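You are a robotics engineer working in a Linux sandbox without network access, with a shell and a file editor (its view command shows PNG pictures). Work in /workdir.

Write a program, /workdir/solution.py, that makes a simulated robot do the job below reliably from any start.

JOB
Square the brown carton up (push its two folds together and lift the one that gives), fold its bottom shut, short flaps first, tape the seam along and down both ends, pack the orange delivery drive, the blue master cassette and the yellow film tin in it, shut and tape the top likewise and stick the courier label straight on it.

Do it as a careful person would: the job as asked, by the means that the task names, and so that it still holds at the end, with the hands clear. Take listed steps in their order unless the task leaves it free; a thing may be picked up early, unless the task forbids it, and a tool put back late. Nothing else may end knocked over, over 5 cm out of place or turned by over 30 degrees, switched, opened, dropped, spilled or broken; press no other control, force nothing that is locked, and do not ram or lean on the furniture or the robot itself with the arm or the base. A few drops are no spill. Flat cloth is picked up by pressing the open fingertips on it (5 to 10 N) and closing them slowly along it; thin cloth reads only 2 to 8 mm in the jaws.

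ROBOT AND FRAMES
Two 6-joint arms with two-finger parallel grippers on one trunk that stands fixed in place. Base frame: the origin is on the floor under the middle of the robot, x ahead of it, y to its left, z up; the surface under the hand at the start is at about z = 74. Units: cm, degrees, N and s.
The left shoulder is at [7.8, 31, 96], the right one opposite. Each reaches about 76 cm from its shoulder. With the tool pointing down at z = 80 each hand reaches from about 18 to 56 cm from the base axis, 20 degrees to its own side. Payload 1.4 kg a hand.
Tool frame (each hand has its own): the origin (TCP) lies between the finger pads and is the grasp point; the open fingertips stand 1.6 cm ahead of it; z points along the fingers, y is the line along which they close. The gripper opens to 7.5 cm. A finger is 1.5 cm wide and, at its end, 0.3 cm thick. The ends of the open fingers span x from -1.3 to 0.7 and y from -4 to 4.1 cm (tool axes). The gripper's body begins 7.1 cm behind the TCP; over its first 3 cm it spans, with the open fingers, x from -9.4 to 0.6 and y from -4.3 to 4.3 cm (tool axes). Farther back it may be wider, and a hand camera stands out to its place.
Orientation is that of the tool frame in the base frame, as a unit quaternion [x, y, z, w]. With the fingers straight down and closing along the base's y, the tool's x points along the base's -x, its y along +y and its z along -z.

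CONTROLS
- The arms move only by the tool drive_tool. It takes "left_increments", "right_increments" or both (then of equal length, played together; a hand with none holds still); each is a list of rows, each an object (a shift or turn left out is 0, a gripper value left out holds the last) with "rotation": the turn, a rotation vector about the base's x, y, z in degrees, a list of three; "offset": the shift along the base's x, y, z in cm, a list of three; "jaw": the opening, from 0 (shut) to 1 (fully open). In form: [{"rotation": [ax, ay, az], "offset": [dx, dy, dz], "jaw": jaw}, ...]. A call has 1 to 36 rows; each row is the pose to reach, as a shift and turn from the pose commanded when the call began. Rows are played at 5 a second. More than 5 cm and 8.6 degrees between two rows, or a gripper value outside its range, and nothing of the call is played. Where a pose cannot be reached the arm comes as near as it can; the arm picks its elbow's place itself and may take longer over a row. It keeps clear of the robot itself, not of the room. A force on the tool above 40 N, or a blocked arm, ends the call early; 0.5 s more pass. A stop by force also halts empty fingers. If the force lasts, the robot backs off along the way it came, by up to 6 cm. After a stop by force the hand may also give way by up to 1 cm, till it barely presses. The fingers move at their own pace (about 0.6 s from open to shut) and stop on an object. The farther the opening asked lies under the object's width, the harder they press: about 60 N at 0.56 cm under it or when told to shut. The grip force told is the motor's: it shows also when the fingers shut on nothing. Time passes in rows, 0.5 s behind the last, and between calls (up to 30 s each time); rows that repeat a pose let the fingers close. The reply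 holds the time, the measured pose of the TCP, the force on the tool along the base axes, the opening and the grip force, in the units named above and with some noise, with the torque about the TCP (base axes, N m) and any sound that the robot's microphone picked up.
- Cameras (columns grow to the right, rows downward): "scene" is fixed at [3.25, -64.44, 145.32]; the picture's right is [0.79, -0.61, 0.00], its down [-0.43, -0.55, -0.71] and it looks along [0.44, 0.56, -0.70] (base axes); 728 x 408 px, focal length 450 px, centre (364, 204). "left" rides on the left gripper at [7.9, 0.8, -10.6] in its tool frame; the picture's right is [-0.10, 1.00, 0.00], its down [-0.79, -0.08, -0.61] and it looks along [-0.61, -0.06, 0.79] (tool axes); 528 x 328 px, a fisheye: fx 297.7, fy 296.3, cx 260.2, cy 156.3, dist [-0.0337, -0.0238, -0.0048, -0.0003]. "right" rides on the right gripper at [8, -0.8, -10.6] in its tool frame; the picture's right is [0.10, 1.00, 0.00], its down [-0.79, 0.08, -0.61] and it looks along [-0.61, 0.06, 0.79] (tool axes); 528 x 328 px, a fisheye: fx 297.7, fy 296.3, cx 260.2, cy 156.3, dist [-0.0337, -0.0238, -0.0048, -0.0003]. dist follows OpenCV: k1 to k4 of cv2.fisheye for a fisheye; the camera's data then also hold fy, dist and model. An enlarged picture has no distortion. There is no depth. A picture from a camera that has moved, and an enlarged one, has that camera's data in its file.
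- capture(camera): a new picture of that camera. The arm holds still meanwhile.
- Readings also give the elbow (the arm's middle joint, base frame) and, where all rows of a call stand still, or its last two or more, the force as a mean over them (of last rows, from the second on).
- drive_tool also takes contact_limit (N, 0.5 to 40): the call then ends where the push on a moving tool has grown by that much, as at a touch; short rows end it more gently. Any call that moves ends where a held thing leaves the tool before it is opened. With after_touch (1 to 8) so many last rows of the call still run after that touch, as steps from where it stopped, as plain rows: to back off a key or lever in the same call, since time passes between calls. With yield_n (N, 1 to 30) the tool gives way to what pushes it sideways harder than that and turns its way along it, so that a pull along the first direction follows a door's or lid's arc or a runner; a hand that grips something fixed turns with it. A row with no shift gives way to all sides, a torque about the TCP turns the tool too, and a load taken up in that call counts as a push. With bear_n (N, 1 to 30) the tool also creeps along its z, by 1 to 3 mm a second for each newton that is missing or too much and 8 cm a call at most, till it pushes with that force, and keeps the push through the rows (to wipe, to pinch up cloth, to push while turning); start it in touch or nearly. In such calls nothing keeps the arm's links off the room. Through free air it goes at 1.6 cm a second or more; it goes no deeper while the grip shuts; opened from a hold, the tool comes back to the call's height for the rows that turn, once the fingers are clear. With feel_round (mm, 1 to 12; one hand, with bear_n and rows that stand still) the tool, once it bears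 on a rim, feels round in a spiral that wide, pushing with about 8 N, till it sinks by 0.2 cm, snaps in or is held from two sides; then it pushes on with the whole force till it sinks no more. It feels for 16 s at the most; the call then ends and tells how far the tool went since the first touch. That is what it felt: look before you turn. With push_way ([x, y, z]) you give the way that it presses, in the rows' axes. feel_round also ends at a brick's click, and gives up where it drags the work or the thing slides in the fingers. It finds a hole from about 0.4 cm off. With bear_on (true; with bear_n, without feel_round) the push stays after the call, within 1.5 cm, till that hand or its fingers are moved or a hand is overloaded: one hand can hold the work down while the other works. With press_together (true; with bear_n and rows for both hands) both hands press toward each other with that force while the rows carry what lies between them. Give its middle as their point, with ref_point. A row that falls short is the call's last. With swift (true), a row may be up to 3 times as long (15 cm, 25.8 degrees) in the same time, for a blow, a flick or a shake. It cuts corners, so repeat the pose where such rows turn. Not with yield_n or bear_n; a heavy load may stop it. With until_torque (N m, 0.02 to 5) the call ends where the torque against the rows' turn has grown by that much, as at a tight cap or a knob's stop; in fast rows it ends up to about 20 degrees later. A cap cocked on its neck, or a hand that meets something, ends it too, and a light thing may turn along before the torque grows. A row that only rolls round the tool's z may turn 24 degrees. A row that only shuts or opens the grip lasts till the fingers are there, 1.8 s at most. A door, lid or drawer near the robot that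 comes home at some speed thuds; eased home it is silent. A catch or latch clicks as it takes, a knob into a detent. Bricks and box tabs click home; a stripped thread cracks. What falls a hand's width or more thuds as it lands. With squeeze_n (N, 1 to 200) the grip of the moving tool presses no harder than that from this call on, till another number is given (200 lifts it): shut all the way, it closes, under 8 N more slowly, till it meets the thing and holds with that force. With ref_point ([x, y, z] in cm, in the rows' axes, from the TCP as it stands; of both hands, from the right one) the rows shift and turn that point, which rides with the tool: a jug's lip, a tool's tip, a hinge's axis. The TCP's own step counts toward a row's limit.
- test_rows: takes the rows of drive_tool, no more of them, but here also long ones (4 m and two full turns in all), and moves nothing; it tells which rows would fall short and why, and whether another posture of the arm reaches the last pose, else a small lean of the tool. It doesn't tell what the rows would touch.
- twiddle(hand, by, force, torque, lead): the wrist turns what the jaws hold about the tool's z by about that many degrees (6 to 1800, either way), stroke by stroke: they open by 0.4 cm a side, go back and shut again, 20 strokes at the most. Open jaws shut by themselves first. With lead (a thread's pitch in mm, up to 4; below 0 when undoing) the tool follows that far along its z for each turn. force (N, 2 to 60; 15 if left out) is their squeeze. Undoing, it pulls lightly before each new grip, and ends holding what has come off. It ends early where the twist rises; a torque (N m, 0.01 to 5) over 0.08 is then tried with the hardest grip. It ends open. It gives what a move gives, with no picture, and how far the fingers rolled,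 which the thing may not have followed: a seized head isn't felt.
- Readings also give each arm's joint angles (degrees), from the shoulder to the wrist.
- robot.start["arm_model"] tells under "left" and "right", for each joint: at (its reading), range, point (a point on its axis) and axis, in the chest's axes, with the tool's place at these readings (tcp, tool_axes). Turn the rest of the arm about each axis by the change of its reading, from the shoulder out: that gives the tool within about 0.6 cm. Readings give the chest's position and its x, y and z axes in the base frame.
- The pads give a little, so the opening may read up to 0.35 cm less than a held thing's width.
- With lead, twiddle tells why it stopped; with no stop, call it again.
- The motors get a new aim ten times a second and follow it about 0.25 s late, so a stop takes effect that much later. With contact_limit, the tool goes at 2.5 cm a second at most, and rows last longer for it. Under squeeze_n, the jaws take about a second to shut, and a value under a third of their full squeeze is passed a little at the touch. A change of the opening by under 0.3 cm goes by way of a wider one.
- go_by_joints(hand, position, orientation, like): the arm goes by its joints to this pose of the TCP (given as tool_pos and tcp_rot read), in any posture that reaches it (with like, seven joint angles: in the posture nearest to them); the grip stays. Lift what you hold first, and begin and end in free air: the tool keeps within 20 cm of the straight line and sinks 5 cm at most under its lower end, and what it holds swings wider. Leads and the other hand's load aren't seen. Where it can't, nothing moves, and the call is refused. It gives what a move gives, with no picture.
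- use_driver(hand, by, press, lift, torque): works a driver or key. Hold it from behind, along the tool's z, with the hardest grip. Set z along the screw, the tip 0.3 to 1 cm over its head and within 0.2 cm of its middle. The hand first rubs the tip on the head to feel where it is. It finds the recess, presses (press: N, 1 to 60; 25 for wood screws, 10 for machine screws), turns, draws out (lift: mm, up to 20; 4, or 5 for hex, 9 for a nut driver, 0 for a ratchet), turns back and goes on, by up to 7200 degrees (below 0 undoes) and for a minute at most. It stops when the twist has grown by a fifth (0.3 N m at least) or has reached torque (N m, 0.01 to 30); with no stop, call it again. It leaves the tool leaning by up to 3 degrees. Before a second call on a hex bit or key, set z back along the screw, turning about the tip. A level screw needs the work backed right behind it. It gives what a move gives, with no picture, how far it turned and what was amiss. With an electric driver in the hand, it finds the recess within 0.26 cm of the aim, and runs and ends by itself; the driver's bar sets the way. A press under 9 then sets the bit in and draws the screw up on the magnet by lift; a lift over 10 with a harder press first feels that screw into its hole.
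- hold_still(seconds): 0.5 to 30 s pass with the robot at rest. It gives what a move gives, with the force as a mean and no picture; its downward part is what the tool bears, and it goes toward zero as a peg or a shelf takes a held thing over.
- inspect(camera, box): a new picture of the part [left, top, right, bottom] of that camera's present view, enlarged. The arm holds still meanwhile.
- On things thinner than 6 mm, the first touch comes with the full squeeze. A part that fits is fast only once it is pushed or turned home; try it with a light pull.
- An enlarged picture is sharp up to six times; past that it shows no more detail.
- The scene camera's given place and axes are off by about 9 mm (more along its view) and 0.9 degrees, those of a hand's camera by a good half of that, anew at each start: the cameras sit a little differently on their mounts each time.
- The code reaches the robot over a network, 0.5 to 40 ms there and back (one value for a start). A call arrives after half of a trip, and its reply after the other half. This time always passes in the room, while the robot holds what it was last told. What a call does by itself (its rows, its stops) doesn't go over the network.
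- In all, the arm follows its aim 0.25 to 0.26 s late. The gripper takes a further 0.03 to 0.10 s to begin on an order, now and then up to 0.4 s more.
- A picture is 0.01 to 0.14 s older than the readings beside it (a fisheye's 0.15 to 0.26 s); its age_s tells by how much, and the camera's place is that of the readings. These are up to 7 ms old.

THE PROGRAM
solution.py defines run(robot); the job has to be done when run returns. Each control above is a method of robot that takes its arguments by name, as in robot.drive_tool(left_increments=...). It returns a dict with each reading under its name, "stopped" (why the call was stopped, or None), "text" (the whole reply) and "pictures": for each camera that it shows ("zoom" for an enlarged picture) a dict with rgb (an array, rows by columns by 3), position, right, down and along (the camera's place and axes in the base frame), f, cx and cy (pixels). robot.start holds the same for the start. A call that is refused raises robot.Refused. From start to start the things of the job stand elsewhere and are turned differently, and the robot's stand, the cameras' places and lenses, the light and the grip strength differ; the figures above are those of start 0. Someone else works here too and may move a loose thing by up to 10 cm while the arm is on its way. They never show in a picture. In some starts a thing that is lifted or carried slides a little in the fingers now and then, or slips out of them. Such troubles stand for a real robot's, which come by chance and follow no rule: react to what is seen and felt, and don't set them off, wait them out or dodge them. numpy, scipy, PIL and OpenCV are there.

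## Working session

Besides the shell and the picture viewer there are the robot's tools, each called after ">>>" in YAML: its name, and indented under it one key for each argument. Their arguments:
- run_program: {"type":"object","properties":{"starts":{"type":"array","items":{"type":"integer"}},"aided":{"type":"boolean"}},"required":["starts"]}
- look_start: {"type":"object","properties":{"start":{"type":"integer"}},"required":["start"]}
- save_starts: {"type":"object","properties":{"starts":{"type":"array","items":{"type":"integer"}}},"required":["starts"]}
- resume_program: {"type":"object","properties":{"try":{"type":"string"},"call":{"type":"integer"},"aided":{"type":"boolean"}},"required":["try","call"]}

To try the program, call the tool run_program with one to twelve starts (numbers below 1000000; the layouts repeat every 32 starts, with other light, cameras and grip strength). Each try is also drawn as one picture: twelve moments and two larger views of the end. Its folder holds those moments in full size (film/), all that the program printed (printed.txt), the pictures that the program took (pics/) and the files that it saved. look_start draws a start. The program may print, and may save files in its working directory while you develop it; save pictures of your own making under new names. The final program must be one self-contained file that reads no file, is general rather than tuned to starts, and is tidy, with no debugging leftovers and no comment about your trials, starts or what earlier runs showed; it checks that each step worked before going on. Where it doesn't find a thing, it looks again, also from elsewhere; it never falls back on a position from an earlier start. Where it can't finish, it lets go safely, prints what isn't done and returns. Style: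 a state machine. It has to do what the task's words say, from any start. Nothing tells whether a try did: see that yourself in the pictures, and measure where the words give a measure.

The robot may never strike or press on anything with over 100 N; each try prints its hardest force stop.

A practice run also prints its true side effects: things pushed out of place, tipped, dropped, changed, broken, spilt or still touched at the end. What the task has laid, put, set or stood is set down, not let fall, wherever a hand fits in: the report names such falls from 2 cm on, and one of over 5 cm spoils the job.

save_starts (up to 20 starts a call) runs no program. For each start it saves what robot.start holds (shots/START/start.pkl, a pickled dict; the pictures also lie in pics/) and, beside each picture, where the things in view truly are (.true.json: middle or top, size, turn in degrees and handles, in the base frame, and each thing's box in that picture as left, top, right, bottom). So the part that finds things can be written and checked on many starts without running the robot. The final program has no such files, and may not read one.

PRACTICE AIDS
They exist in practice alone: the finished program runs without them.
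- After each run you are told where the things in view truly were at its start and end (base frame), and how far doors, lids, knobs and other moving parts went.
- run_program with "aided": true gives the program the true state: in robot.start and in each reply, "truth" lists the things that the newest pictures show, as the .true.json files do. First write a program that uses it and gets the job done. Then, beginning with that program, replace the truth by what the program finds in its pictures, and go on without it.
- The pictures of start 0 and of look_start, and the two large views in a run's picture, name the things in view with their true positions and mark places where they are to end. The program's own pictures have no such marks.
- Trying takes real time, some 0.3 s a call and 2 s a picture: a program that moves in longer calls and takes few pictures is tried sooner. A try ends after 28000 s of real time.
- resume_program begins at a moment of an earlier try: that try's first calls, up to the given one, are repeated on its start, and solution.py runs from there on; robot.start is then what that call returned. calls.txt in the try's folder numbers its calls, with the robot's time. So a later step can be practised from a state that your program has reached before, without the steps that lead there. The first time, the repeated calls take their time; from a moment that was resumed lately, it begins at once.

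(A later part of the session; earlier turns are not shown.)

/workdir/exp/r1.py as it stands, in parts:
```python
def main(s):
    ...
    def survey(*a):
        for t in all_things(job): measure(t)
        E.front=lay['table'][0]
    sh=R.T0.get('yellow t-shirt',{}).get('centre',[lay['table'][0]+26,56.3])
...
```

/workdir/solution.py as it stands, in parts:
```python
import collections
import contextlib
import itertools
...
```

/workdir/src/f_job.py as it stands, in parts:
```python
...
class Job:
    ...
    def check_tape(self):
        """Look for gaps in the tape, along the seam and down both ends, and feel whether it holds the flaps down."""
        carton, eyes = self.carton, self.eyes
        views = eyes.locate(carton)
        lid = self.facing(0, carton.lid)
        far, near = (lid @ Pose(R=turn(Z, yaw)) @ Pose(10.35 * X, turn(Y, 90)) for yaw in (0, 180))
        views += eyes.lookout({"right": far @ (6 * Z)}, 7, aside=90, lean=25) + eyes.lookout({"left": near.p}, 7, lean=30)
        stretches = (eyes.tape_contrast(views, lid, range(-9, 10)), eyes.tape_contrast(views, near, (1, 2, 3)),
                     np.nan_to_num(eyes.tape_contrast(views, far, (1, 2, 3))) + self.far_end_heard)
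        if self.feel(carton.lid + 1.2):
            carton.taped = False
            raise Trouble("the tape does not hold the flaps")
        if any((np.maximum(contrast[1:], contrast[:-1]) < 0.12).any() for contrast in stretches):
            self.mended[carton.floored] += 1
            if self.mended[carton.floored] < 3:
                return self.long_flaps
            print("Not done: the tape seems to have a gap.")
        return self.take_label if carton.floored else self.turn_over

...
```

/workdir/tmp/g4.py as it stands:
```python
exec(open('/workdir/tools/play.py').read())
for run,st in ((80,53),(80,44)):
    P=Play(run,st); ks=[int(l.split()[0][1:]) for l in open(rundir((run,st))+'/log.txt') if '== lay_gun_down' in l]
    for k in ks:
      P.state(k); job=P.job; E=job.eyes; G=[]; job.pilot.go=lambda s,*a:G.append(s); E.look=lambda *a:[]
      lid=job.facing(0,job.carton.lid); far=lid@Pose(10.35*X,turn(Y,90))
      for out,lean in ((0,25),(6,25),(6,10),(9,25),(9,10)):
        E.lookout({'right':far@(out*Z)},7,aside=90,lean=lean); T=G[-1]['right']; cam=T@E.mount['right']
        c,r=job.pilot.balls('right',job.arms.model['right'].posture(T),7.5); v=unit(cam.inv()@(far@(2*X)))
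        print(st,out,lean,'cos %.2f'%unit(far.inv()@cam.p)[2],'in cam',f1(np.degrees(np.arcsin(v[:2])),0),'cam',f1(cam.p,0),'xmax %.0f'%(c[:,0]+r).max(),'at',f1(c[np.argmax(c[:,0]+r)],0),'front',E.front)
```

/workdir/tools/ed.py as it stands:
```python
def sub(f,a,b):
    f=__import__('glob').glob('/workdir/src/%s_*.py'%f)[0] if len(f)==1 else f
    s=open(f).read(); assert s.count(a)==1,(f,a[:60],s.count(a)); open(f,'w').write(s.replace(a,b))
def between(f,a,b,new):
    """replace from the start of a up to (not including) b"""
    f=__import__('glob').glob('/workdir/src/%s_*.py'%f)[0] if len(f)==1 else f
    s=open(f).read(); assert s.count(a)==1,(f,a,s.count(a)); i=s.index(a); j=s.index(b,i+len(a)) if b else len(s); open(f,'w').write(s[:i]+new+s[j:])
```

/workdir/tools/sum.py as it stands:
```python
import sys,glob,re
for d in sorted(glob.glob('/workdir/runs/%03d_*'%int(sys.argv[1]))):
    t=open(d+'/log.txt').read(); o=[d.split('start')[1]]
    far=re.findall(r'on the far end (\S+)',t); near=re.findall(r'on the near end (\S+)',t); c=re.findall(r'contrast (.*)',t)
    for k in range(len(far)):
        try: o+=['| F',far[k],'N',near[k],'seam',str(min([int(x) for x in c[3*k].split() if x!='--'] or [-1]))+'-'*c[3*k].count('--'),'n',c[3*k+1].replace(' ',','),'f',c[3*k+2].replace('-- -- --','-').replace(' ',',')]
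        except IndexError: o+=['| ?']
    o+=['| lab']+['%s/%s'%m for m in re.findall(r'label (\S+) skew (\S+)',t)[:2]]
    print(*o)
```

```bash
cd /workdir && sed -i 's/for run,st in ((80,53),(80,44))/for run,st in ((80,44),)/; s/for out,lean in .*:/for out,lean in itertools.product((12,15,18),(0,25)):/' tmp/g4.py && sed -i "s/'front',E.front/'tip',f1(T@TIP,0)/" tmp/g4.py && python3 tmp/g4.py
```

```text
44 12 0 cos 0.17 in cam 23,-14 cam 46,-34,101 xmax 61 at 60,-26,108 tip 56,-24,97
44 12 25 cos -0.01 in cam 22,-19 cam 44,-28,106 xmax 62 at 60,-23,109 tip 55,-21,99
44 15 0 cos 0.25 in cam 29,-14 cam 48,-35,101 xmax 64 at 62,-27,108 tip 58,-25,97
44 15 25 cos 0.25 in cam 29,-14 cam 48,-35,101 xmax 64 at 62,-27,108 tip 58,-25,97
44 18 0 cos 0.32 in cam 35,-14 cam 50,-36,101 xmax 66 at 64,-29,108 tip 61,-26,97
44 18 25 cos 0.32 in cam 35,-14 cam 50,-36,101 xmax 66 at 64,-29,108 tip 61,-26,97
44 12 0 cos 0.37 in cam 22,-12 cam 51,-37,95 xmax 64 at 62,-26,102 tip 58,-25,91
44 12 25 cos 0.19 in cam 23,-15 cam 48,-32,99 xmax 63 at 62,-23,103 tip 56,-22,93
44 15 0 cos 0.43 in cam 27,-11 cam 53,-38,95 xmax 66 at 65,-27,102 tip 60,-26,91
44 15 25 cos 0.27 in cam 29,-16 cam 50,-33,99 xmax 66 at 64,-24,103 tip 59,-23,93
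44 18 0 cos 0.32 in cam 35,-15 cam 50,-35,95 xmax 66 at 64,-28,102 tip 60,-25,91
44 18 25 cos 0.18 in cam 34,-22 cam 48,-28,99 xmax 66 at 64,-24,103 tip 60,-22,93
```

```bash
cd /workdir && python3 - <<'E'
import sys; sys.path.insert(0,'tools')
from ed import *
sub('f',"far @ (6 * Z)}, 7, aside=90, lean=25)","far @ (15 * Z)}, 7, aside=90, lean=0)")
sub('a',"import collections\n",'''"""Set up a flat carton, tape its bottom, pack three things in it, tape its top and label it.

Job is the state machine; Arms, Pilot, Eyes and Taper serve it. Units are cm, degrees, N and s.
"""

import collections
''')
E
cat > tools/final.py <<'E'
import glob
src='\n\n\n'.join(open(f).read().strip('\n') for f in sorted(glob.glob('/workdir/src/[a-f]*.py')))+'\n'
compile(src,'solution.py','exec'); open('/workdir/solution.py','w').write(src); print(len(src.split('\n')),'lines')
E
python3 tools/final.py; python3 -m pyflakes solution.py 2>&1 | head; sed -i "s/E.front=lay\['table'\]\[0\]/E.front,E.side=lay['table']/" exp/r1.py; timeout 300 python3 tools/rrun.py exp/r1.py -q 4 | tail -3; cp -r src old/src_1520; grep -n "^def \|^class \|^[A-Za-z_.]* *=" src/z_dev.py | cut -c1-80 | tr '\n' ';'
```

```text
2013 lines
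python3.13: No module named pyflakes
4 ! done t566 n356
5:_LOG = None;6:def log(*a):;11:class Spy:;66:def proj(p,P):;68:def snap(s,c,cm=22):;74:def true_box(T, names=None):;92:def f1(v, n=1): return ','.join('%.*f' % (n, x) for x in v);93:TRUE_NAME = {'delivery drive': 'orange delivery drive', 'film tin': 'yellow f;94:def true_values(T, fresh, thing, lying=None):;106:def status(job, tag=''):;120:def snapshot(job, state):;133:def all_things(job): return [v for v in job.__dict__.values() if isinstance(;134:def restore(job, saved):;157:def trace_moves(job, states):;167:def drive(job, state, until=None):;175:_choose = Pilot.choose;176:def _logged_choose(self, plan, *a, **k):;180:Pilot.choose = _logged_choose;181:OPT = {};183:_way = Pilot.way;184:def _logged_way(self, hand, *a):;186:Pilot.way = _logged_way;187:_go = Pilot.go;188:def _logged_go(self, *a, **k):;199:Pilot.go = _logged_go;201:def inspect_ends(job):;
```

```bash
cd /workdir && cat > tools/lint.py <<'E'
import ast,builtins,symtable,re
src=open('/workdir/solution.py').read(); top=symtable.symtable(src,'s','exec'); defined={s.get_name() for s in top.get_symbols() if s.is_assigned() or s.is_imported()}|set(dir(builtins))
def walk(t):
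    for s in t.get_symbols():
        if s.is_global() and s.is_referenced() and s.get_name() not in defined: print('undefined',s.get_name(),t.get_name())
        if t.get_type()=='function' and s.is_local() and not s.is_referenced() and s.get_name() not in('_','self') and not any(s.get_name() in c.get_identifiers() for c in t.get_children()) and s.get_name()[0]!='.': print('unused',s.get_name(),t.get_name())
    for c in t.get_children(): walk(c)
walk(top)
for n in set(re.findall(r'def (\w+)|self\.(\w+)|\b([A-Z_]{3,})\b',src)):
    n=''.join(n)
    if len(re.findall(r'\b%s\b'%n,src))<2 and n[:2]!='__': print('once',n)
print('longest',max(map(len,src.split('\n'))))
E
python3 tools/lint.py
```

```text
unused frame within
unused chest __init__
unused speed move
unused spin move
unused share move
unused before move
unused after move
unused row move
unused k move
unused begin play
unused jaw play
unused x drum
unused y drum
unused radius drum
unused frame parts
unused spared solids
unused pose ladder
unused parts trace
unused reach trace
unused outer trace_patch
unused rings finger_parts
unused k search
unused spare sightings
unused detail sightings
unused middle sightings
unused radius sightings
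unused points match
unused middle tape_contrast
unused logs tape_contrast
unused fixes calibrate
unused spot taping
unused yaw taping
unused spot packing
unused yaw packing
unused pitch pinching
unused grip pinching
unused aside frames
unused side genexpr
unused anchor popping
unused high stand_up
unused left holding
unused pitch holding
unused tilt holding
unused push holding
unused press holding
unused pitch plan
unused tilt plan
unused y plan
unused z plan
unused push plan
unused angle plan
unused hold plan
unused values steady
once INTER_NEAREST
once BORDER_CONSTANT
longest 154
```

>>> run_program:
  starts: [22,23,24,25,26,27,28,29,30,31,106,70]

```text
start 22: the program ran to its end; ended at 790 s after 566 calls; force stops 0; side effects: none; picture: runs/081_start22/film.png
truly, at the start (base frame, cm): brown carton middle [46.5, -14.6, 74.2], turned -102.0 degrees; orange delivery drive middle [41.0, 3.9, 75.0], turned 10.0 degrees; brown carton inside top [42.3, -13.7, 80.8], turned -102.0 degrees; blue master cassette middle [41.8, 20.2, 74.8], turned -176.0 degrees; yellow film tin middle [52.6, 3.0, 75.0], turned -7.0 degrees; courier label middle [61.6, 10.3, 81.5], turned -73.0 degrees; brown carton front bottom flap middle [38.5, -12.9, 74.2], turned to 0.0 degrees (shut 90.0, open 0.0); brown carton left bottom flap middle [39.6, -9.5, 74.8], turned to 0.0 degrees (shut 90.0, open 0.0); brown carton back bottom flap middle [35.7, -25.6, 75.0], turned to 0.0 degrees (shut 90.0, open 0.0); brown carton right bottom flap middle [35.4, -29.1, 74.4], turned to -0.0 degrees (shut 90.0, open 0.0); brown carton left wall middle [47.2, -11.2, 74.8], turned to 2.0 degrees (shut 90.0, open 0.0); brown carton back wall middle [43.7, -27.3, 75.0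], turned to 178.0 degrees (shut 90.0, open 0.0); brown carton right wall middle [42.9, -30.8, 74.4], turned to 2.0 degrees (shut 90.0, open 0.0); brown carton left top flap middle [54.8, -12.8, 74.8], turned to 0.0 degrees (shut 90.0, open 0.0); brown carton front top flap middle [54.4, -16.4, 74.2], turned to 0.0 degrees (shut 90.0, open 0.0); brown carton back top flap middle [51.6, -29.0, 75.0], turned to 0.0 degrees (shut 90.0, open 0.0)
truly, at the end (base frame, cm): brown carton middle [41.2, -10.3, 79.0], turned 156.0 degrees; courier label middle [44.6, -4.2, 84.0], turned -112.0 degrees; red tape gun middle [53.8, -43.8, 76.9], turned -3.0 degrees; brown carton front top flap middle [42.5, -7.3, 83.8], turned to 90.3 degrees (shut 90.0, open 0.0); brown carton right top flap middle [37.5, -1.4, 83.4], turned to 90.0 degrees (shut 90.0, open 0.0); yellow t-shirt middle [57.8, 56.3, 77.2], its own corners (two of the hem, then the upper outer ends) [[55.4, 53.6, 74.1], [56.4, 59.4, 74.1], [54.9, 65.4, 74.1], [62.4, 51.6, 74.1]], the middle of its top edge [59.0, 58.0, 79.8], 20% lying open; brown carton left wall middle [53.1, -8.2, 79.0], turned to 89.1 degrees (shut 90.0, open 0.0); brown carton back top flap middle [45.0, -1.0, 83.8], turned to 90.3 degrees (shut 90.0, open 0.0); brown carton right wall middle [34.4, -0.1, 79.0], turned to 89.1 degrees (shut 90.0, open 0.0); brown carton back wall middle [46.4, 2.0, 79.0], turned to 90.9 degrees (shut 90.0, open 0.0); label feeder middle [64.7, 11.3, 77.7], turned -73.0 degrees
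truly, parts that move: brown carton front bottom flap turns from 90 (shut) to 0 (open) degrees: 0 at the start, -0.2 to 90.5 on the way, 90 at the end; brown carton left bottom flap turns from 90 (shut) to 0 (open) degrees: 0 at the start, 0 to 158.6 on the way, 89.7 at the end; brown carton back bottom flap turns from 90 (shut) to 0 (open) degrees: 0 at the start, -2.1 to 90.6 on the way, 90 at the end; brown carton right bottom flap turns from 90 (shut) to 0 (open) degrees: -0 at the start, -0 to 157.3 on the way, 89.7 at the end; brown carton left wall turns from 90 (shut) to 0 (open) degrees: 2 at the start, 2 to 112.9 on the way, 89.1 at the end; brown carton back wall turns from 90 (shut) to 0 (open) degrees: 178 at the start, 67.1 to 178 on the way, 90.9 at the end; brown carton right wall turns from 90 (shut) to 0 (open) degrees: 2 at the start, 2 to 112.9 on the way, 89.1 at the end; brown carton left top flap turns from 90 (shut) to 0 (open) degrees: 0 at the start, 0 to 156.6 on the way, 90 at the end

start 23: the program ran to its end; ended at 879 s after 648 calls; force stops 0; side effects: none; picture: runs/081_start23/film.png
truly, at the start (base frame, cm): brown carton middle [50.3, -8.2, 74.2], turned -62.0 degrees; orange delivery drive middle [49.5, 12.3, 75.0], turned -140.0 degrees; brown carton inside top [46.6, -10.2, 80.8], turned -62.0 degrees; blue master cassette middle [50.9, 27.2, 74.8], turned 61.0 degrees; yellow film tin middle [63.3, 18.5, 75.0], turned 38.0 degrees; courier label middle [74.8, 17.0, 81.5], turned -81.0 degrees; brown carton left bottom flap middle [41.8, -8.8, 74.8], turned to 0.0 degrees (shut 90.0, open 0.0); brown carton front bottom flap middle [43.1, -12.1, 74.2], turned to 0.0 degrees (shut 90.0, open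 0.0); brown carton left wall middle [48.6, -5.1, 74.8], turned to 2.0 degrees (shut 90.0, open 0.0); brown carton back bottom flap middle [49.3, -23.5, 75.0], turned to 0.0 degrees (shut 90.0, open 0.0); brown carton left top flap middle [55.4, -1.5, 74.8], turned to 0.0 degrees (shut 90.0, open 0.0); brown carton back wall middle [56.5, -19.7, 75.0], turned to 178.0 degrees (shut 90.0, open 0.0); brown carton front top flap middle [57.4, -4.4, 74.2], turned to 0.0 degrees (shut 90.0, open 0.0); brown carton back top flap middle [63.6, -15.8, 75.0], turned to 0.0 degrees (shut 90.0, open 0.0); red tape gun middle [57.9, -39.1, 76.9], turned -4.0 degrees
truly, at the end (base frame, cm): brown carton middle [44.0, -8.3, 79.0], turned 158.0 degrees; courier label middle [47.0, -1.8, 84.0], turned -112.0 degrees; red tape gun middle [56.3, -39.2, 76.9], turned -3.0 degrees; brown carton front top flap middle [45.2, -5.2, 83.8], turned to 90.3 degrees (shut 90.0, open 0.0); brown carton right top flap middle [40.1, 0.6, 83.4], turned to 89.9 degrees (shut 90.0, open 0.0); brown carton right wall middle [37.0, 1.8, 79.0], turned to 89.1 degrees (shut 90.0, open 0.0); brown carton back wall middle [48.9, 4.1, 79.0], turned to 90.9 degrees (shut 90.0, open 0.0); brown carton back top flap middle [47.6, 1.1, 83.8], turned to 90.3 degrees (shut 90.0, open 0.0); brown carton left wall middle [55.8, -5.9, 79.0], turned to 89.1 degrees (shut 90.0, open 0.0); yellow t-shirt middle [62.8, 61.3, 77.2], its own corners (two of the hem, then the upper outer ends) [[60.4, 58.6, 74.1], [61.4, 64.4, 74.1], [59.9, 70.4, 74.1], [67.4, 56.6, 74.1]], the middle of its top edge [64.0, 63.0, 79.8], 20% lying open
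truly, parts that move: brown carton left bottom flap turns from 90 (shut) to 0 (open) degrees: 0 at the start, 0 to 159.8 on the way, 89.8 at the end; brown carton front bottom flap turns from 90 (shut) to 0 (open) degrees: 0 at the start, -2 to 90.6 on the way, 90 at the end; brown carton left wall turns from 90 (shut) to 0 (open) degrees: 2 at the start, 2 to 111.9 on the way, 89.1 at the end; brown carton back bottom flap turns from 90 (shut) to 0 (open) degrees: 0 at the start, -1.5 to 90.6 on the way, 90 at the end; brown carton left top flap turns from 90 (shut) to 0 (open) degrees: 0 at the start, 0 to 156.8 on the way, 89.9 at the end; brown carton back wall turns from 90 (shut) to 0 (open) degrees: 178 at the start, 68.1 to 178 on the way, 90.9 at the end; brown carton front top flap turns from 90 (shut) to 0 (open) degrees: 0 at the start, -1.5 to 90.4 on the way, 90.3 at the end; brown carton back top flap turns from 90 (shut) to 0 (open) degrees: 0 at the start, -2.6 to 90.4 on the way, 90.3 at the end
pack: stopped in row 3 (left hand): the held thing left the tool; the commanded pose is now the measured one

start 24: the program ran to its end; ended at 800 s after 587 calls; force stops 0; side effects: none; picture: runs/081_start24/film.png
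truly, at the start (base frame, cm): brown carton middle [37.9, -4.3, 74.2], turned -99.0 degrees; orange delivery drive middle [32.3, 31.7, 75.0], turned -48.0 degrees; brown carton inside top [33.7, -3.6, 80.8], turned -99.0 degrees; blue master cassette middle [38.2, 15.9, 74.8], turned -71.0 degrees; yellow film tin middle [50.0, 13.3, 75.0], turned -53.0 degrees; courier label middle [60.8, 24.4, 81.5], turned -90.0 degrees; brown carton left bottom flap middle [30.8, 0.4, 74.8], turned to 0.0 degrees (shut 90.0, open 0.0); brown carton front bottom flap middle [29.9, -3.0, 74.2], turned to 0.0 degrees (shut 90.0, open 0.0); brown carton back bottom flap middle [27.8, -15.8, 75.0], turned to 0.0 degrees (shut 90.0, open 0.0); brown carton left wall middle [38.4, -0.8, 74.8], turned to 2.0 degrees (shut 90.0, open 0.0); brown carton back wall middle [35.8, -17.1, 75.0], turned to 178.0 degrees (shut 90.0, open 0.0); brown carton right bottom flap middle [27.6, -19.3, 74.4], turned to -0.0 degrees (shut 90.0, open 0.0); brown carton left top flap middle [46.1, -2.1, 74.8], turned to 0.0 degrees (shut 90.0, open 0.0); brown carton right wall middle [35.2, -20.6, 74.4], turned to 2.0 degrees (shut 90.0, open 0.0); brown carton front top flap middle [45.9, -5.6, 74.2], turned to 0.0 degrees (shut 90.0, open 0.0); brown carton back top flap middle [43.8, -18.4, 75.0], turned to 0.0 degrees (shut 90.0, open 0.0)
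truly, at the end (base frame, cm): brown carton middle [41.2, -10.2, 79.0], turned 154.0 degrees; courier label middle [44.3, -4.3, 84.0], turned -114.0 degrees; red tape gun middle [44.6, -36.8, 76.9], turned 0.0 degrees; brown carton front top flap middle [42.7, -7.2, 83.8], turned to 90.3 degrees (shut 90.0, open 0.0); brown carton right top flap middle [37.7, -0.9, 83.3], turned to 91.4 degrees (shut 90.0, open 0.0); brown carton front bottom flap middle [42.7, -7.2, 74.2], turned to 90.0 degrees (shut 90.0, open 0.0); label feeder middle [64.1, 24.4, 77.7], turned -90.0 degrees; brown carton left wall middle [53.0, -8.5, 79.0], turned to 87.0 degrees (shut 90.0, open 0.0); yellow t-shirt middle [47.8, 66.3, 77.2], its own corners (two of the hem, then the upper outer ends) [[45.4, 63.6, 74.1], [46.4, 69.4, 74.1], [44.9, 75.4, 74.1], [52.4, 61.6, 74.1]], the middle of its top edge [49.0, 68.0, 79.8], 20% lying open; brown carton back top flap middle [45.0, -0.9, 83.8], turned to 90.3 degrees (shut 90.0, open 0.0); brown carton right wall middle [34.7, 0.4, 79.0], turned to 87.0 degrees (shut 90.0, open 0.0); brown carton back wall middle [46.5, 2.1, 79.0], turned to 93.0 degrees (shut 90.0, open 0.0)
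truly, parts that move: brown carton left bottom flap turns from 90 (shut) to 0 (open) degrees: 0 at the start, 0 to 158.5 on the way, 89.8 at the end; brown carton front bottom flap turns from 90 (shut) to 0 (open) degrees: 0 at the start, -2.5 to 90.8 on the way, 90 at the end; brown carton back bottom flap turns from 90 (shut) to 0 (open) degrees: 0 at the start, -2.6 to 90.8 on the way, 90 at the end; brown carton left wall turns from 90 (shut) to 0 (open) degrees: 2 at the start, 2 to 113 on the way, 87 at the end; brown carton back wall turns from 90 (shut) to 0 (open) degrees: 178 at the start, 67 to 178 on the way, 93 at the end; brown carton right bottom flap turns from 90 (shut) to 0 (open) degrees: -0 at the start, -0 to 157.9 on the way, 95 at the end; brown carton left top flap turns from 90 (shut) to 0 (open) degrees: 0 at the start, 0 to 156.7 on the way, 89.9 at the end; brown carton right wall turns from 90 (shut) to 0 (open) degrees: 2 at the start, 2 to 113 on the way, 87 at the end

start 25: the program ran to its end; ended at 789 s after 579 calls; force stops 0; side effects: none; picture: runs/081_start25/film.png
truly, at the start (base frame, cm): orange delivery drive middle [35.6, 14.0, 75.0], turned 77.0 degrees; brown carton inside top [36.8, -13.5, 80.8], turned -114.0 degrees; blue master cassette middle [45.5, 14.1, 74.8], turned -80.0 degrees; yellow film tin middle [44.2, 3.1, 75.0], turned 170.0 degrees; courier label middle [57.2, 10.2, 81.5], turned -71.0 degrees; brown carton left bottom flap middle [35.1, -8.8, 74.8], turned to 0.0 degrees (shut 90.0, open 0.0); brown carton front bottom flap middle [33.3, -11.8, 74.2], turned to 0.0 degrees (shut 90.0, open 0.0); brown carton back bottom flap middle [27.9, -23.6, 75.0], turned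 to 0.0 degrees (shut 90.0, open 0.0); brown carton left wall middle [42.1, -12.0, 74.8], turned to 2.0 degrees (shut 90.0, open 0.0); brown carton back wall middle [35.3, -27.0, 75.0], turned to 178.0 degrees (shut 90.0, open 0.0); brown carton right bottom flap middle [26.8, -27.0, 74.4], turned to -0.0 degrees (shut 90.0, open 0.0); brown carton right wall middle [33.8, -30.2, 74.4], turned to 2.0 degrees (shut 90.0, open 0.0); brown carton left top flap middle [49.2, -15.2, 74.8], turned to 0.0 degrees (shut 90.0, open 0.0); brown carton front top flap middle [48.1, -18.6, 74.2], turned to 0.0 degrees (shut 90.0, open 0.0); brown carton back top flap middle [42.7, -30.4, 75.0], turned to 0.0 degrees (shut 90.0, open 0.0); label feeder middle [60.3, 11.3, 77.7], turned -71.0 degrees
truly, at the end (base frame, cm): brown carton middle [45.8, 1.9, 79.0], turned -26.0 degrees; courier label middle [44.3, -4.6, 84.0], turned -115.0 degrees; red tape gun middle [46.4, -46.9, 76.9], turned 2.0 degrees; brown carton back wall middle [40.6, -10.4, 79.0], turned to 93.0 degrees (shut 90.0, open 0.0); brown carton back top flap middle [42.1, -7.4, 83.8], turned to 90.3 degrees (shut 90.0, open 0.0); yellow t-shirt middle [52.8, 56.3, 77.2], its own corners (two of the hem, then the upper outer ends) [[50.4, 53.6, 74.1], [51.4, 59.4, 74.1], [49.9, 65.4, 74.1], [57.4, 51.6, 74.1]], the middle of its top edge [54.0, 57.9, 79.8], 20% lying open; brown carton back bottom flap middle [42.1, -7.4, 74.2], turned to 90.0 degrees (shut 90.0, open 0.0); brown carton left top flap middle [37.1, -1.1, 83.4], turned to 90.0 degrees (shut 90.0, open 0.0); brown carton right wall middle [52.4, -8.6, 79.0], turned to 87.0 degrees (shut 90.0, open 0.0); brown carton front top flap middle [44.4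, -1.0, 83.8], turned to 90.3 degrees (shut 90.0, open 0.0); brown carton left wall middle [34.0, 0.2, 79.0], turned to 87.0 degrees (shut 90.0, open 0.0); label feeder middle [60.3, 11.3, 77.7], turned -71.0 degrees; carton leaflet middle [74.5, -26.5, 87.3], turned -87.0 degrees
truly, parts that move: brown carton left bottom flap turns from 90 (shut) to 0 (open) degrees: 0 at the start, 0 to 159.6 on the way, 90.1 at the end; brown carton front bottom flap turns from 90 (shut) to 0 (open) degrees: 0 at the start, -1.9 to 90.5 on the way, 90.2 at the end; brown carton back bottom flap turns from 90 (shut) to 0 (open) degrees: 0 at the start, -2.1 to 90.6 on the way, 90 at the end; brown carton left wall turns from 90 (shut) to 0 (open) degrees: 2 at the start, 2 to 112.2 on the way, 87 at the end; brown carton back wall turns from 90 (shut) to 0 (open) degrees: 178 at the start, 67.8 to 178 on the way, 93 at the end; brown carton right bottom flap turns from 90 (shut) to 0 (open) degrees: -0 at the start, -0 to 157.8 on the way, 89.8 at the end; brown carton right wall turns from 90 (shut) to 0 (open) degrees: 2 at the start, 2 to 112.2 on the way, 87 at the end; brown carton left top flap turns from 90 (shut) to 0 (open) degrees: 0 at the start, 0 to 158.3 on the way, 90 at the end

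start 26: the program ran to its end; ended at 720 s after 592 calls; force stops 0; side effects: none; picture: runs/081_start26/film.png
truly, at the start (base frame, cm): brown carton middle [49.8, -23.1, 74.2], turned -79.0 degrees; orange delivery drive middle [36.8, 9.5, 75.0], turned -60.0 degrees; brown carton inside top [45.7, -23.9, 80.8], turned -79.0 degrees; blue master cassette middle [42.1, -2.0, 74.8], turned -179.0 degrees; yellow film tin middle [51.8, 7.8, 75.0], turned 96.0 degrees; courier label middle [63.2, 5.7, 81.5], turned -66.0 degrees; brown carton left bottom flap middle [41.5, -21.1, 74.8], turned to 0.0 degrees (shut 90.0, open 0.0); brown carton front bottom flap middle [41.8, -24.6, 74.2], turned to 0.0 degrees (shut 90.0, open 0.0); yellow t-shirt middle [52.8, 46.3, 77.2], its own corners (two of the hem, then the upper outer ends) [[50.4, 43.6, 74.1], [51.4, 49.4, 74.1], [49.9, 55.4, 74.1], [57.4, 41.6, 74.1]], the middle of its top edge [54.0, 48.0, 79.8], 20% lying open; brown carton left wall middle [49.1, -19.7, 74.8], turned to 2.0 degrees (shut 90.0, open 0.0); brown carton back bottom flap middle [44.3, -37.4, 75.0], turned to 0.0 degrees (shut 90.0, open 0.0); brown carton left top flap middle [56.7, -18.2, 74.8], turned to 0.0 degrees (shut 90.0, open 0.0); brown carton front top flap middle [57.8, -21.6, 74.2], turned to 0.0 degrees (shut 90.0, open 0.0); brown carton back wall middle [52.3, -35.9, 75.0], turned to 178.0 degrees (shut 90.0, open 0.0); brown carton back top flap middle [60.3, -34.3, 75.0], turned to 0.0 degrees (shut 90.0, open 0.0)
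truly, at the end (base frame, cm): brown carton middle [44.0, -0.4, 79.0], turned -121.0 degrees; orange delivery drive middle [41.2, 5.7, 75.7], turned 56.0 degrees; blue master cassette middle [48.7, 27.1, 74.8], turned -17.0 degrees; courier label middle [63.2, 5.7, 81.5], turned -66.0 degrees; brown carton right top flap middle [32.9, -5.9, 86.7], turned to 1.2 degrees (shut 90.0, open 0.0); brown carton back top flap middle [32.3, 5.9, 87.1], turned to 1.4 degrees (shut 90.0, open 0.0); brown carton right wall middle [32.8, -6.0, 79.0], turned to 87.0 degrees (shut 90.0, open 0.0); brown carton left top flap middle [43.3, 11.5, 86.7], turned to 0.0 degrees (shut 90.0, open 0.0); brown carton back wall middle [32.2, 5.9, 79.0], turned to 93.0 degrees (shut 90.0, open 0.0); brown carton front top flap middle [43.9, -0.3, 87.1], turned to 0.7 degrees (shut 90.0, open 0.0); brown carton left wall middle [43.3, 11.5, 79.0], turned to 87.0 degrees (shut 90.0, open 0.0); brown carton back bottom flap middle [35.0, 4.2, 74.2], turned to 90.3 degrees (shut 90.0, open 0.0); brown carton left bottom flap middle [41.7, 8.6, 74.6], turned to 89.9 degrees (shut 90.0, open 0.0)
truly, parts that move: brown carton left bottom flap turns from 90 (shut) to 0 (open) degrees: 0 at the start, 0 to 157.9 on the way, 89.9 at the end; brown carton front bottom flap turns from 90 (shut) to 0 (open) degrees: 0 at the start, -2.8 to 90.5 on the way, 90.3 at the end; brown carton left wall turns from 90 (shut) to 0 (open) degrees: 2 at the start, 2 to 111.6 on the way, 87 at the end; brown carton back bottom flap turns from 90 (shut) to 0 (open) degrees: 0 at the start, -2.9 to 90.6 on the way, 90.3 at the end; brown carton left top flap turns from 90 (shut) to 0 (open) degrees: 0 at the start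, 0 to 0 on the way, 0 at the end; brown carton front top flap turns from 90 (shut) to 0 (open) degrees: 0 at the start, 0 to 4.5 on the way, 0.7 at the end; brown carton back wall turns from 90 (shut) to 0 (open) degrees: 178 at the start, 68.4 to 178 on the way, 93 at the end; brown carton back top flap turns from 90 (shut) to 0 (open) degrees: 0 at the start, -2.2 to 2.9 on the way, 1.4 at the end
pack: stopped in row 8 (left hand): the held thing left the tool; the commanded pose is now the measured one
pack: the master cassette was not found
pack: the master cassette was not found
pack: the master cassette was not found
Not done: pack and the steps after it.

start 27: the program ran to its end; ended at 864 s after 645 calls; force stops 0; side effects: none; picture: runs/081_start27/film.png
truly, at the start (base frame, cm): brown carton middle [45.3, -11.0, 74.2], turned -86.0 degrees; orange delivery drive middle [44.4, 7.1, 75.0], turned -75.0 degrees; brown carton inside top [41.1, -11.3, 80.8], turned -86.0 degrees; blue master cassette middle [57.3, 5.3, 74.8], turned 113.0 degrees; yellow film tin middle [55.7, 22.7, 75.0], turned -143.0 degrees; courier label middle [77.0, 11.0, 81.5], turned -114.0 degrees; brown carton back bottom flap middle [38.2, -24.6, 75.0], turned to 0.0 degrees (shut 90.0, open 0.0); brown carton back wall middle [46.3, -24.0, 75.0], turned to 178.0 degrees (shut 90.0, open 0.0); brown carton front bottom flap middle [37.2, -11.6, 74.2], turned to 0.0 degrees (shut 90.0, open 0.0); brown carton right bottom flap middle [38.9, -28.1, 74.4], turned to -0.0 degrees (shut 90.0, open 0.0); brown carton left bottom flap middle [37.3, -8.1, 74.8], turned to 0.0 degrees (shut 90.0, open 0.0); brown carton right wall middle [46.6, -27.5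, 74.4], turned to 2.0 degrees (shut 90.0, open 0.0); brown carton left wall middle [45.1, -7.5, 74.8], turned to 2.0 degrees (shut 90.0, open 0.0); brown carton back top flap middle [54.4, -23.3, 75.0], turned to 0.0 degrees (shut 90.0, open 0.0); brown carton right top flap middle [54.3, -26.9, 74.4], turned to -0.0 degrees (shut 90.0, open 0.0); brown carton front top flap middle [53.4, -10.4, 74.2], turned to 0.0 degrees (shut 90.0, open 0.0)
truly, at the end (base frame, cm): brown carton middle [50.2, 2.5, 79.0], turned -35.0 degrees; courier label middle [46.9, -3.9, 84.0], turned -124.0 degrees; brown carton back wall middle [43.1, -8.9, 79.0], turned to 93.0 degrees (shut 90.0, open 0.0); brown carton back top flap middle [45.0, -6.1, 83.8], turned to 90.1 degrees (shut 90.0, open 0.0); red tape gun middle [58.3, -44.3, 76.9], turned 6.0 degrees; brown carton right top flap middle [52.2, -7.2, 83.4], turned to 90.0 degrees (shut 90.0, open 0.0); brown carton left wall middle [38.2, 2.6, 79.0], turned to 87.0 degrees (shut 90.0, open 0.0); brown carton left top flap middle [41.1, 0.9, 83.4], turned to 90.0 degrees (shut 90.0, open 0.0); brown carton right wall middle [55.0, -9.0, 79.0], turned to 87.0 degrees (shut 90.0, open 0.0); yellow t-shirt middle [62.8, 56.3, 77.2], its own corners (two of the hem, then the upper outer ends) [[60.4, 53.6, 74.1], [61.4, 59.4, 74.1], [59.9, 65.4, 74.1], [67.4, 51.6, 74.1]], the middle of its top edge [64.0, 58.0, 79.8], 20% lying open; brown carton front top flap middle [48.3, -0.2, 83.8], turned to 90.3 degrees (shut 90.0, open 0.0)
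truly, parts that move: brown carton back bottom flap turns from 90 (shut) to 0 (open) degrees: 0 at the start, -2 to 90.7 on the way, 90 at the end; brown carton back wall turns from 90 (shut) to 0 (open) degrees: 178 at the start, 67.7 to 178 on the way, 93 at the end; brown carton front bottom flap turns from 90 (shut) to 0 (open) degrees: 0 at the start, -2.8 to 90.7 on the way, 90 at the end; brown carton right bottom flap turns from 90 (shut) to 0 (open) degrees: -0 at the start, -0 to 157.8 on the way, 89.8 at the end; brown carton left bottom flap turns from 90 (shut) to 0 (open) degrees: 0 at the start, 0 to 160.5 on the way, 90 at the end; brown carton right wall turns from 90 (shut) to 0 (open) degrees: 2 at the start, 2 to 112.3 on the way, 87 at the end; brown carton left wall turns from 90 (shut) to 0 (open) degrees: 2 at the start, 2 to 112.3 on the way, 87 at the end; brown carton back top flap turns from 90 (shut) to 0 (open) degrees: 0 at the start, -1.3 to 90.4 on the way, 90.1 at the end

start 28: the program ran to its end; ended at 848 s after 614 calls; force stops 0; side effects: none; picture: runs/081_start28/film.png
truly, at the start (base frame, cm): brown carton middle [46.5, -0.7, 74.2], turned -78.0 degrees; orange delivery drive middle [40.5, 17.7, 75.0], turned -87.0 degrees; brown carton inside top [42.4, -1.5, 80.8], turned -78.0 degrees; blue master cassette middle [55.4, 30.9, 74.8], turned -168.0 degrees; yellow film tin middle [55.0, 18.8, 75.0], turned 102.0 degrees; courier label middle [73.4, 18.2, 81.5], turned -84.0 degrees; brown carton front bottom flap middle [38.6, -2.3, 74.2], turned to 0.0 degrees (shut 90.0, open 0.0); brown carton left bottom flap middle [38.2, 1.2, 74.8], turned to 0.0 degrees (shut 90.0, open 0.0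); brown carton back bottom flap middle [41.2, -15.0, 75.0], turned to 0.0 degrees (shut 90.0, open 0.0); brown carton left wall middle [45.8, 2.8, 74.8], turned to 2.0 degrees (shut 90.0, open 0.0); brown carton back wall middle [49.2, -13.4, 75.0], turned to 178.0 degrees (shut 90.0, open 0.0); brown carton right wall middle [49.9, -16.9, 74.4], turned to 2.0 degrees (shut 90.0, open 0.0); brown carton left top flap middle [53.4, 4.3, 74.8], turned to 0.0 degrees (shut 90.0, open 0.0); brown carton front top flap middle [54.5, 1.0, 74.2], turned to 0.0 degrees (shut 90.0, open 0.0); brown carton back top flap middle [57.1, -11.7, 75.0], turned to 0.0 degrees (shut 90.0, open 0.0); yellow t-shirt middle [57.8, 66.3, 77.2], its own corners (two of the hem, then the upper outer ends) [[55.4, 63.6, 74.1], [56.4, 69.4, 74.1], [54.9, 75.4, 74.1], [62.4, 61.6, 74.1]], the middle of its top edge [59.0, 68.0, 79.8], 20% lying open
truly, at the end (base frame, cm): brown carton middle [46.7, 0.9, 79.0], turned -27.0 degrees; courier label middle [45.0, -5.0, 84.0], turned -115.0 degrees; brown carton back wall middle [41.3, -11.3, 79.0], turned to 93.0 degrees (shut 90.0, open 0.0); brown carton back top flap middle [42.7, -8.4, 83.8], turned to 90.2 degrees (shut 90.0, open 0.0); red tape gun middle [55.4, -30.8, 76.9], turned -3.0 degrees; brown carton left top flap middle [37.9, -2.0, 83.4], turned to 90.0 degrees (shut 90.0, open 0.0); brown carton right wall middle [53.1, -9.8, 79.0], turned to 87.0 degrees (shut 90.0, open 0.0); brown carton front top flap middle [45.2, -2.1, 83.8], turned to 90.3 degrees (shut 90.0, open 0.0); brown carton left wall middle [34.9, -0.6, 79.0], turned to 87.0 degrees (shut 90.0, open 0.0); yellow t-shirt middle [57.8, 66.3, 77.2], its own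 corners (two of the hem, then the upper outer ends) [[55.4, 63.6, 74.1], [56.4, 69.4, 74.1], [54.9, 75.4, 74.1], [62.4, 61.6, 74.1]], the middle of its top edge [59.0, 68.0, 79.8], 20% lying open
truly, parts that move: brown carton front bottom flap turns from 90 (shut) to 0 (open) degrees: 0 at the start, -1.5 to 90.5 on the way, 90 at the end; brown carton left bottom flap turns from 90 (shut) to 0 (open) degrees: 0 at the start, 0 to 159.4 on the way, 90 at the end; brown carton back bottom flap turns from 90 (shut) to 0 (open) degrees: 0 at the start, -2.1 to 90.5 on the way, 90 at the end; brown carton left wall turns from 90 (shut) to 0 (open) degrees: 2 at the start, 2 to 111.4 on the way, 87 at the end; brown carton back wall turns from 90 (shut) to 0 (open) degrees: 178 at the start, 68.6 to 178 on the way, 93 at the end; brown carton right wall turns from 90 (shut) to 0 (open) degrees: 2 at the start, 2 to 111.4 on the way, 87 at the end; brown carton left top flap turns from 90 (shut) to 0 (open) degrees: 0 at the start, 0 to 159.4 on the way, 90 at the end; brown carton front top flap turns from 90 (shut) to 0 (open) degrees: 0 at the start, -1.3 to 90.4 on the way, 90.3 at the end
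tape: stopped in row 28 (right hand): the arm was blocked; the commanded pose is now the measured one

start 29: the program ran to its end; ended at 528 s after 406 calls; force stops 0; side effects: none; picture: runs/081_start29/film.png
truly, at the start (base frame, cm): brown carton middle [46.0, -18.8, 74.2], turned -97.0 degrees; orange delivery drive middle [39.2, 13.2, 75.0], turned -65.0 degrees; brown carton inside top [41.8, -18.3, 80.8], turned -97.0 degrees; blue master cassette middle [59.1, 8.8, 74.8], turned -100.0 degrees; yellow film tin middle [61.5, -2.7, 75.0], turned -174.0 degrees; courier label middle [69.5, 4.3, 81.5], turned -85.0 degrees; brown carton back bottom flap middle [36.4, -30.7, 75.0], turned to 0.0 degrees (shut 90.0, open 0.0); brown carton back wall middle [44.4, -31.7, 75.0], turned to 178.0 degrees (shut 90.0, open 0.0); brown carton front bottom flap middle [37.9, -17.8, 74.2], turned to 0.0 degrees (shut 90.0, open 0.0); brown carton left bottom flap middle [38.7, -14.4, 74.8], turned to 0.0 degrees (shut 90.0, open 0.0); brown carton left wall middle [46.4, -15.3, 74.8], turned to 2.0 degrees (shut 90.0, open 0.0); brown carton back top flap middle [52.5, -32.6, 75.0], turned to 0.0 degrees (shut 90.0, open 0.0); brown carton front top flap middle [54.0, -19.7, 74.2], turned to 0.0 degrees (shut 90.0, open 0.0); yellow t-shirt middle [57.8, 51.3, 77.2], its own corners (two of the hem, then the upper outer ends) [[55.4, 48.6, 74.1], [56.4, 54.4, 74.1], [54.9, 60.4, 74.1], [62.4, 46.6, 74.1]], the middle of its top edge [59.0, 53.0, 79.8], 20% lying open; brown carton left top flap middle [54.1, -16.2, 74.8], turned to 0.0 degrees (shut 90.0, open 0.0); red tape gun middle [53.4, -51.2, 76.9], turned 1.0 degrees
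truly, at the end (base frame, cm): brown carton middle [36.9, -9.1, 85.4], turned -86.0 degrees; orange delivery drive middle [42.5, 45.8, 75.0], turned -48.0 degrees; blue master cassette middle [51.0, 35.8, 74.8], turned -71.0 degrees; yellow film tin middle [50.9, 25.6, 75.0], turned -150.0 degrees; courier label middle [69.5, 4.3, 81.5], turned -85.0 degrees; brown carton right bottom flap middle [44.2, -16.5, 91.6], turned to 56.9 degrees (shut 90.0, open 0.0); brown carton front bottom flap middle [36.8, -9.1, 93.5], turned to -1.3 degrees (shut 90.0, open 0.0); brown carton left bottom flap middle [42.9, 0.6, 93.1], turned to 8.0 degrees (shut 90.0, open 0.0); brown carton right wall middle [44.2, -19.3, 85.4], turned to 85.4 degrees (shut 90.0, open 0.0); brown carton left wall middle [42.9, 1.0, 85.4], turned to 85.4 degrees (shut 90.0, open 0.0); brown carton back bottom flap middle [50.4, -9.2, 93.5], turned to -1.9 degrees (shut 90.0, open 0.0); brown carton right top flap middle [44.2, -19.3, 77.7], turned to -0.0 degrees (shut 90.0, open 0.0); brown carton back wall middle [50.2, -9.2, 85.4], turned to 94.6 degrees (shut 90.0, open 0.0); brown carton left top flap middle [42.9, 1.0, 77.7], turned to 0.0 degrees (shut 90.0, open 0.0); brown carton front top flap middle [36.9, -9.1, 77.3], turned to 0.2 degrees (shut 90.0, open 0.0); brown carton back top flap middle [50.2, -9.2, 77.3], turned to 0.8 degrees (shut 90.0, open 0.0)
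truly, parts that move: brown carton back bottom flap turns from 90 (shut) to 0 (open) degrees: 0 at the start, -5.6 to 0.6 on the way, -1.9 at the end; brown carton back wall turns from 90 (shut) to 0 (open) degrees: 178 at the start, 66.8 to 178 on the way, 94.6 at the end; brown carton front bottom flap turns from 90 (shut) to 0 (open) degrees: 0 at the start, -1.3 to 2.2 on the way, -1.3 at the end; brown carton left bottom flap turns from 90 (shut) to 0 (open) degrees: 0 at the start, 0 to 18.9 on the way, 8 at the end; brown carton left wall turns from 90 (shut) to 0 (open) degrees: 2 at the start, 2 to 113.2 on the way, 85.4 at the end; brown carton back top flap turns from 90 (shut) to 0 (open) degrees: 0 at the start, 0 to 1.3 on the way, 0.8 at the end; brown carton front top flap turns from 90 (shut) to 0 (open) degrees: 0 at the start, -0.1 to 0.9 on the way, 0.2 at the end; brown carton left top flap turns from 90 (shut) to 0 (open) degrees: 0 at the start, 0 to 0 on the way, 0 at the end
short_flaps: a flap did not fold
recover: the carton was not found
short_flaps: a flap did not fold
short_flaps: a flap did not fold
short_flaps: a flap did not fold
Not done: short_flaps and the steps after it.

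start 30: the program ran to its end; ended at 882 s after 658 calls; force stops 1, the hardest at 40 N; side effects: none; picture: runs/081_start30/film.png
truly, at the start (base frame, cm): brown carton middle [40.2, -17.9, 74.2], turned -81.0 degrees; orange delivery drive middle [36.1, 0.2, 75.0], turned 141.0 degrees; brown carton inside top [36.1, -18.6, 80.8], turned -81.0 degrees; blue master cassette middle [49.3, 4.0, 74.8], turned 41.0 degrees; yellow film tin middle [30.0, 14.8, 75.0], turned 71.0 degrees; courier label middle [58.7, 2.8, 81.5], turned -94.0 degrees; brown carton front bottom flap middle [32.2, -19.3, 74.2], turned to 0.0 degrees (shut 90.0, open 0.0); brown carton left bottom flap middle [32.0, -15.7, 74.8], turned to 0.0 degrees (shut 90.0, open 0.0); brown carton back bottom flap middle [34.3, -32.1, 75.0], turned to 0.0 degrees (shut 90.0, open 0.0); brown carton left wall middle [39.6, -14.5, 74.8], turned to 2.0 degrees (shut 90.0, open 0.0); brown carton back wall middle [42.3, -30.8, 75.0], turned to 178.0 degrees (shut 90.0, open 0.0); brown carton right bottom flap middle [35.2, -35.5, 74.4], turned to -0.0 degrees (shut 90.0, open 0.0); brown carton right wall middle [42.9, -34.3, 74.4], turned to 2.0 degrees (shut 90.0, open 0.0); brown carton front top flap middle [48.2, -16.6, 74.2], turned to 0.0 degrees (shut 90.0, open 0.0); brown carton left top flap middle [47.3, -13.2, 74.8], turned to 0.0 degrees (shut 90.0, open 0.0); brown carton back top flap middle [50.3, -29.5, 75.0], turned to 0.0 degrees (shut 90.0, open 0.0)
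truly, at the end (base frame, cm): brown carton middle [46.3, -0.4, 79.0], turned -26.0 degrees; courier label middle [44.1, -6.6, 84.0], turned -116.0 degrees; red tape gun middle [44.3, -48.8, 76.9], turned 14.0 degrees; yellow t-shirt middle [47.8, 51.3, 77.2], its own corners (two of the hem, then the upper outer ends) [[45.4, 48.6, 74.1], [46.4, 54.4, 74.1], [44.9, 60.4, 74.1], [52.4, 46.6, 74.1]], the middle of its top edge [49.0, 53.0, 79.8], 20% lying open; brown carton back wall middle [40.9, -12.6, 79.0], turned to 93.0 degrees (shut 90.0, open 0.0); brown carton back top flap middle [42.4, -9.6, 83.8], turned to 90.2 degrees (shut 90.0, open 0.0); brown carton right top flap middle [49.7, -9.7, 83.4], turned to 90.8 degrees (shut 90.0, open 0.0); brown carton left top flap middle [37.5, -3.3, 83.4], turned to 89.9 degrees (shut 90.0, open 0.0); brown carton right wall middle [52.7, -11.0, 79.0], turned to 87.0 degrees (shut 90.0, open 0.0); brown carton front top flap middle [44.8, -3.3, 83.8], turned to 90.1 degrees (shut 90.0, open 0.0); brown carton left wall middle [34.5, -2.0, 79.0], turned to 87.0 degrees (shut 90.0, open 0.0); carton leaflet middle [72.3, -31.3, 87.3], turned -89.0 degrees
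truly, parts that move: brown carton front bottom flap turns from 90 (shut) to 0 (open) degrees: 0 at the start, -1.8 to 90.5 on the way, 90.2 at the end; brown carton left bottom flap turns from 90 (shut) to 0 (open) degrees: 0 at the start, 0 to 159.4 on the way, 90 at the end; brown carton back bottom flap turns from 90 (shut) to 0 (open) degrees: 0 at the start, -2 to 90.6 on the way, 90 at the end; brown carton left wall turns from 90 (shut) to 0 (open) degrees: 2 at the start, 2 to 112.6 on the way, 87 at the end; brown carton back wall turns from 90 (shut) to 0 (open) degrees: 178 at the start, 67.4 to 178 on the way, 93 at the end; brown carton right bottom flap turns from 90 (shut) to 0 (open) degrees: -0 at the start, -0 to 158.2 on the way, 89.8 at the end; brown carton right wall turns from 90 (shut) to 0 (open) degrees: 2 at the start, 2 to 112.6 on the way, 87 at the end; brown carton front top flap turns from 90 (shut) to 0 (open) degrees: 0 at the start, -1.2 to 90.4 on the way, 90.1 at the end
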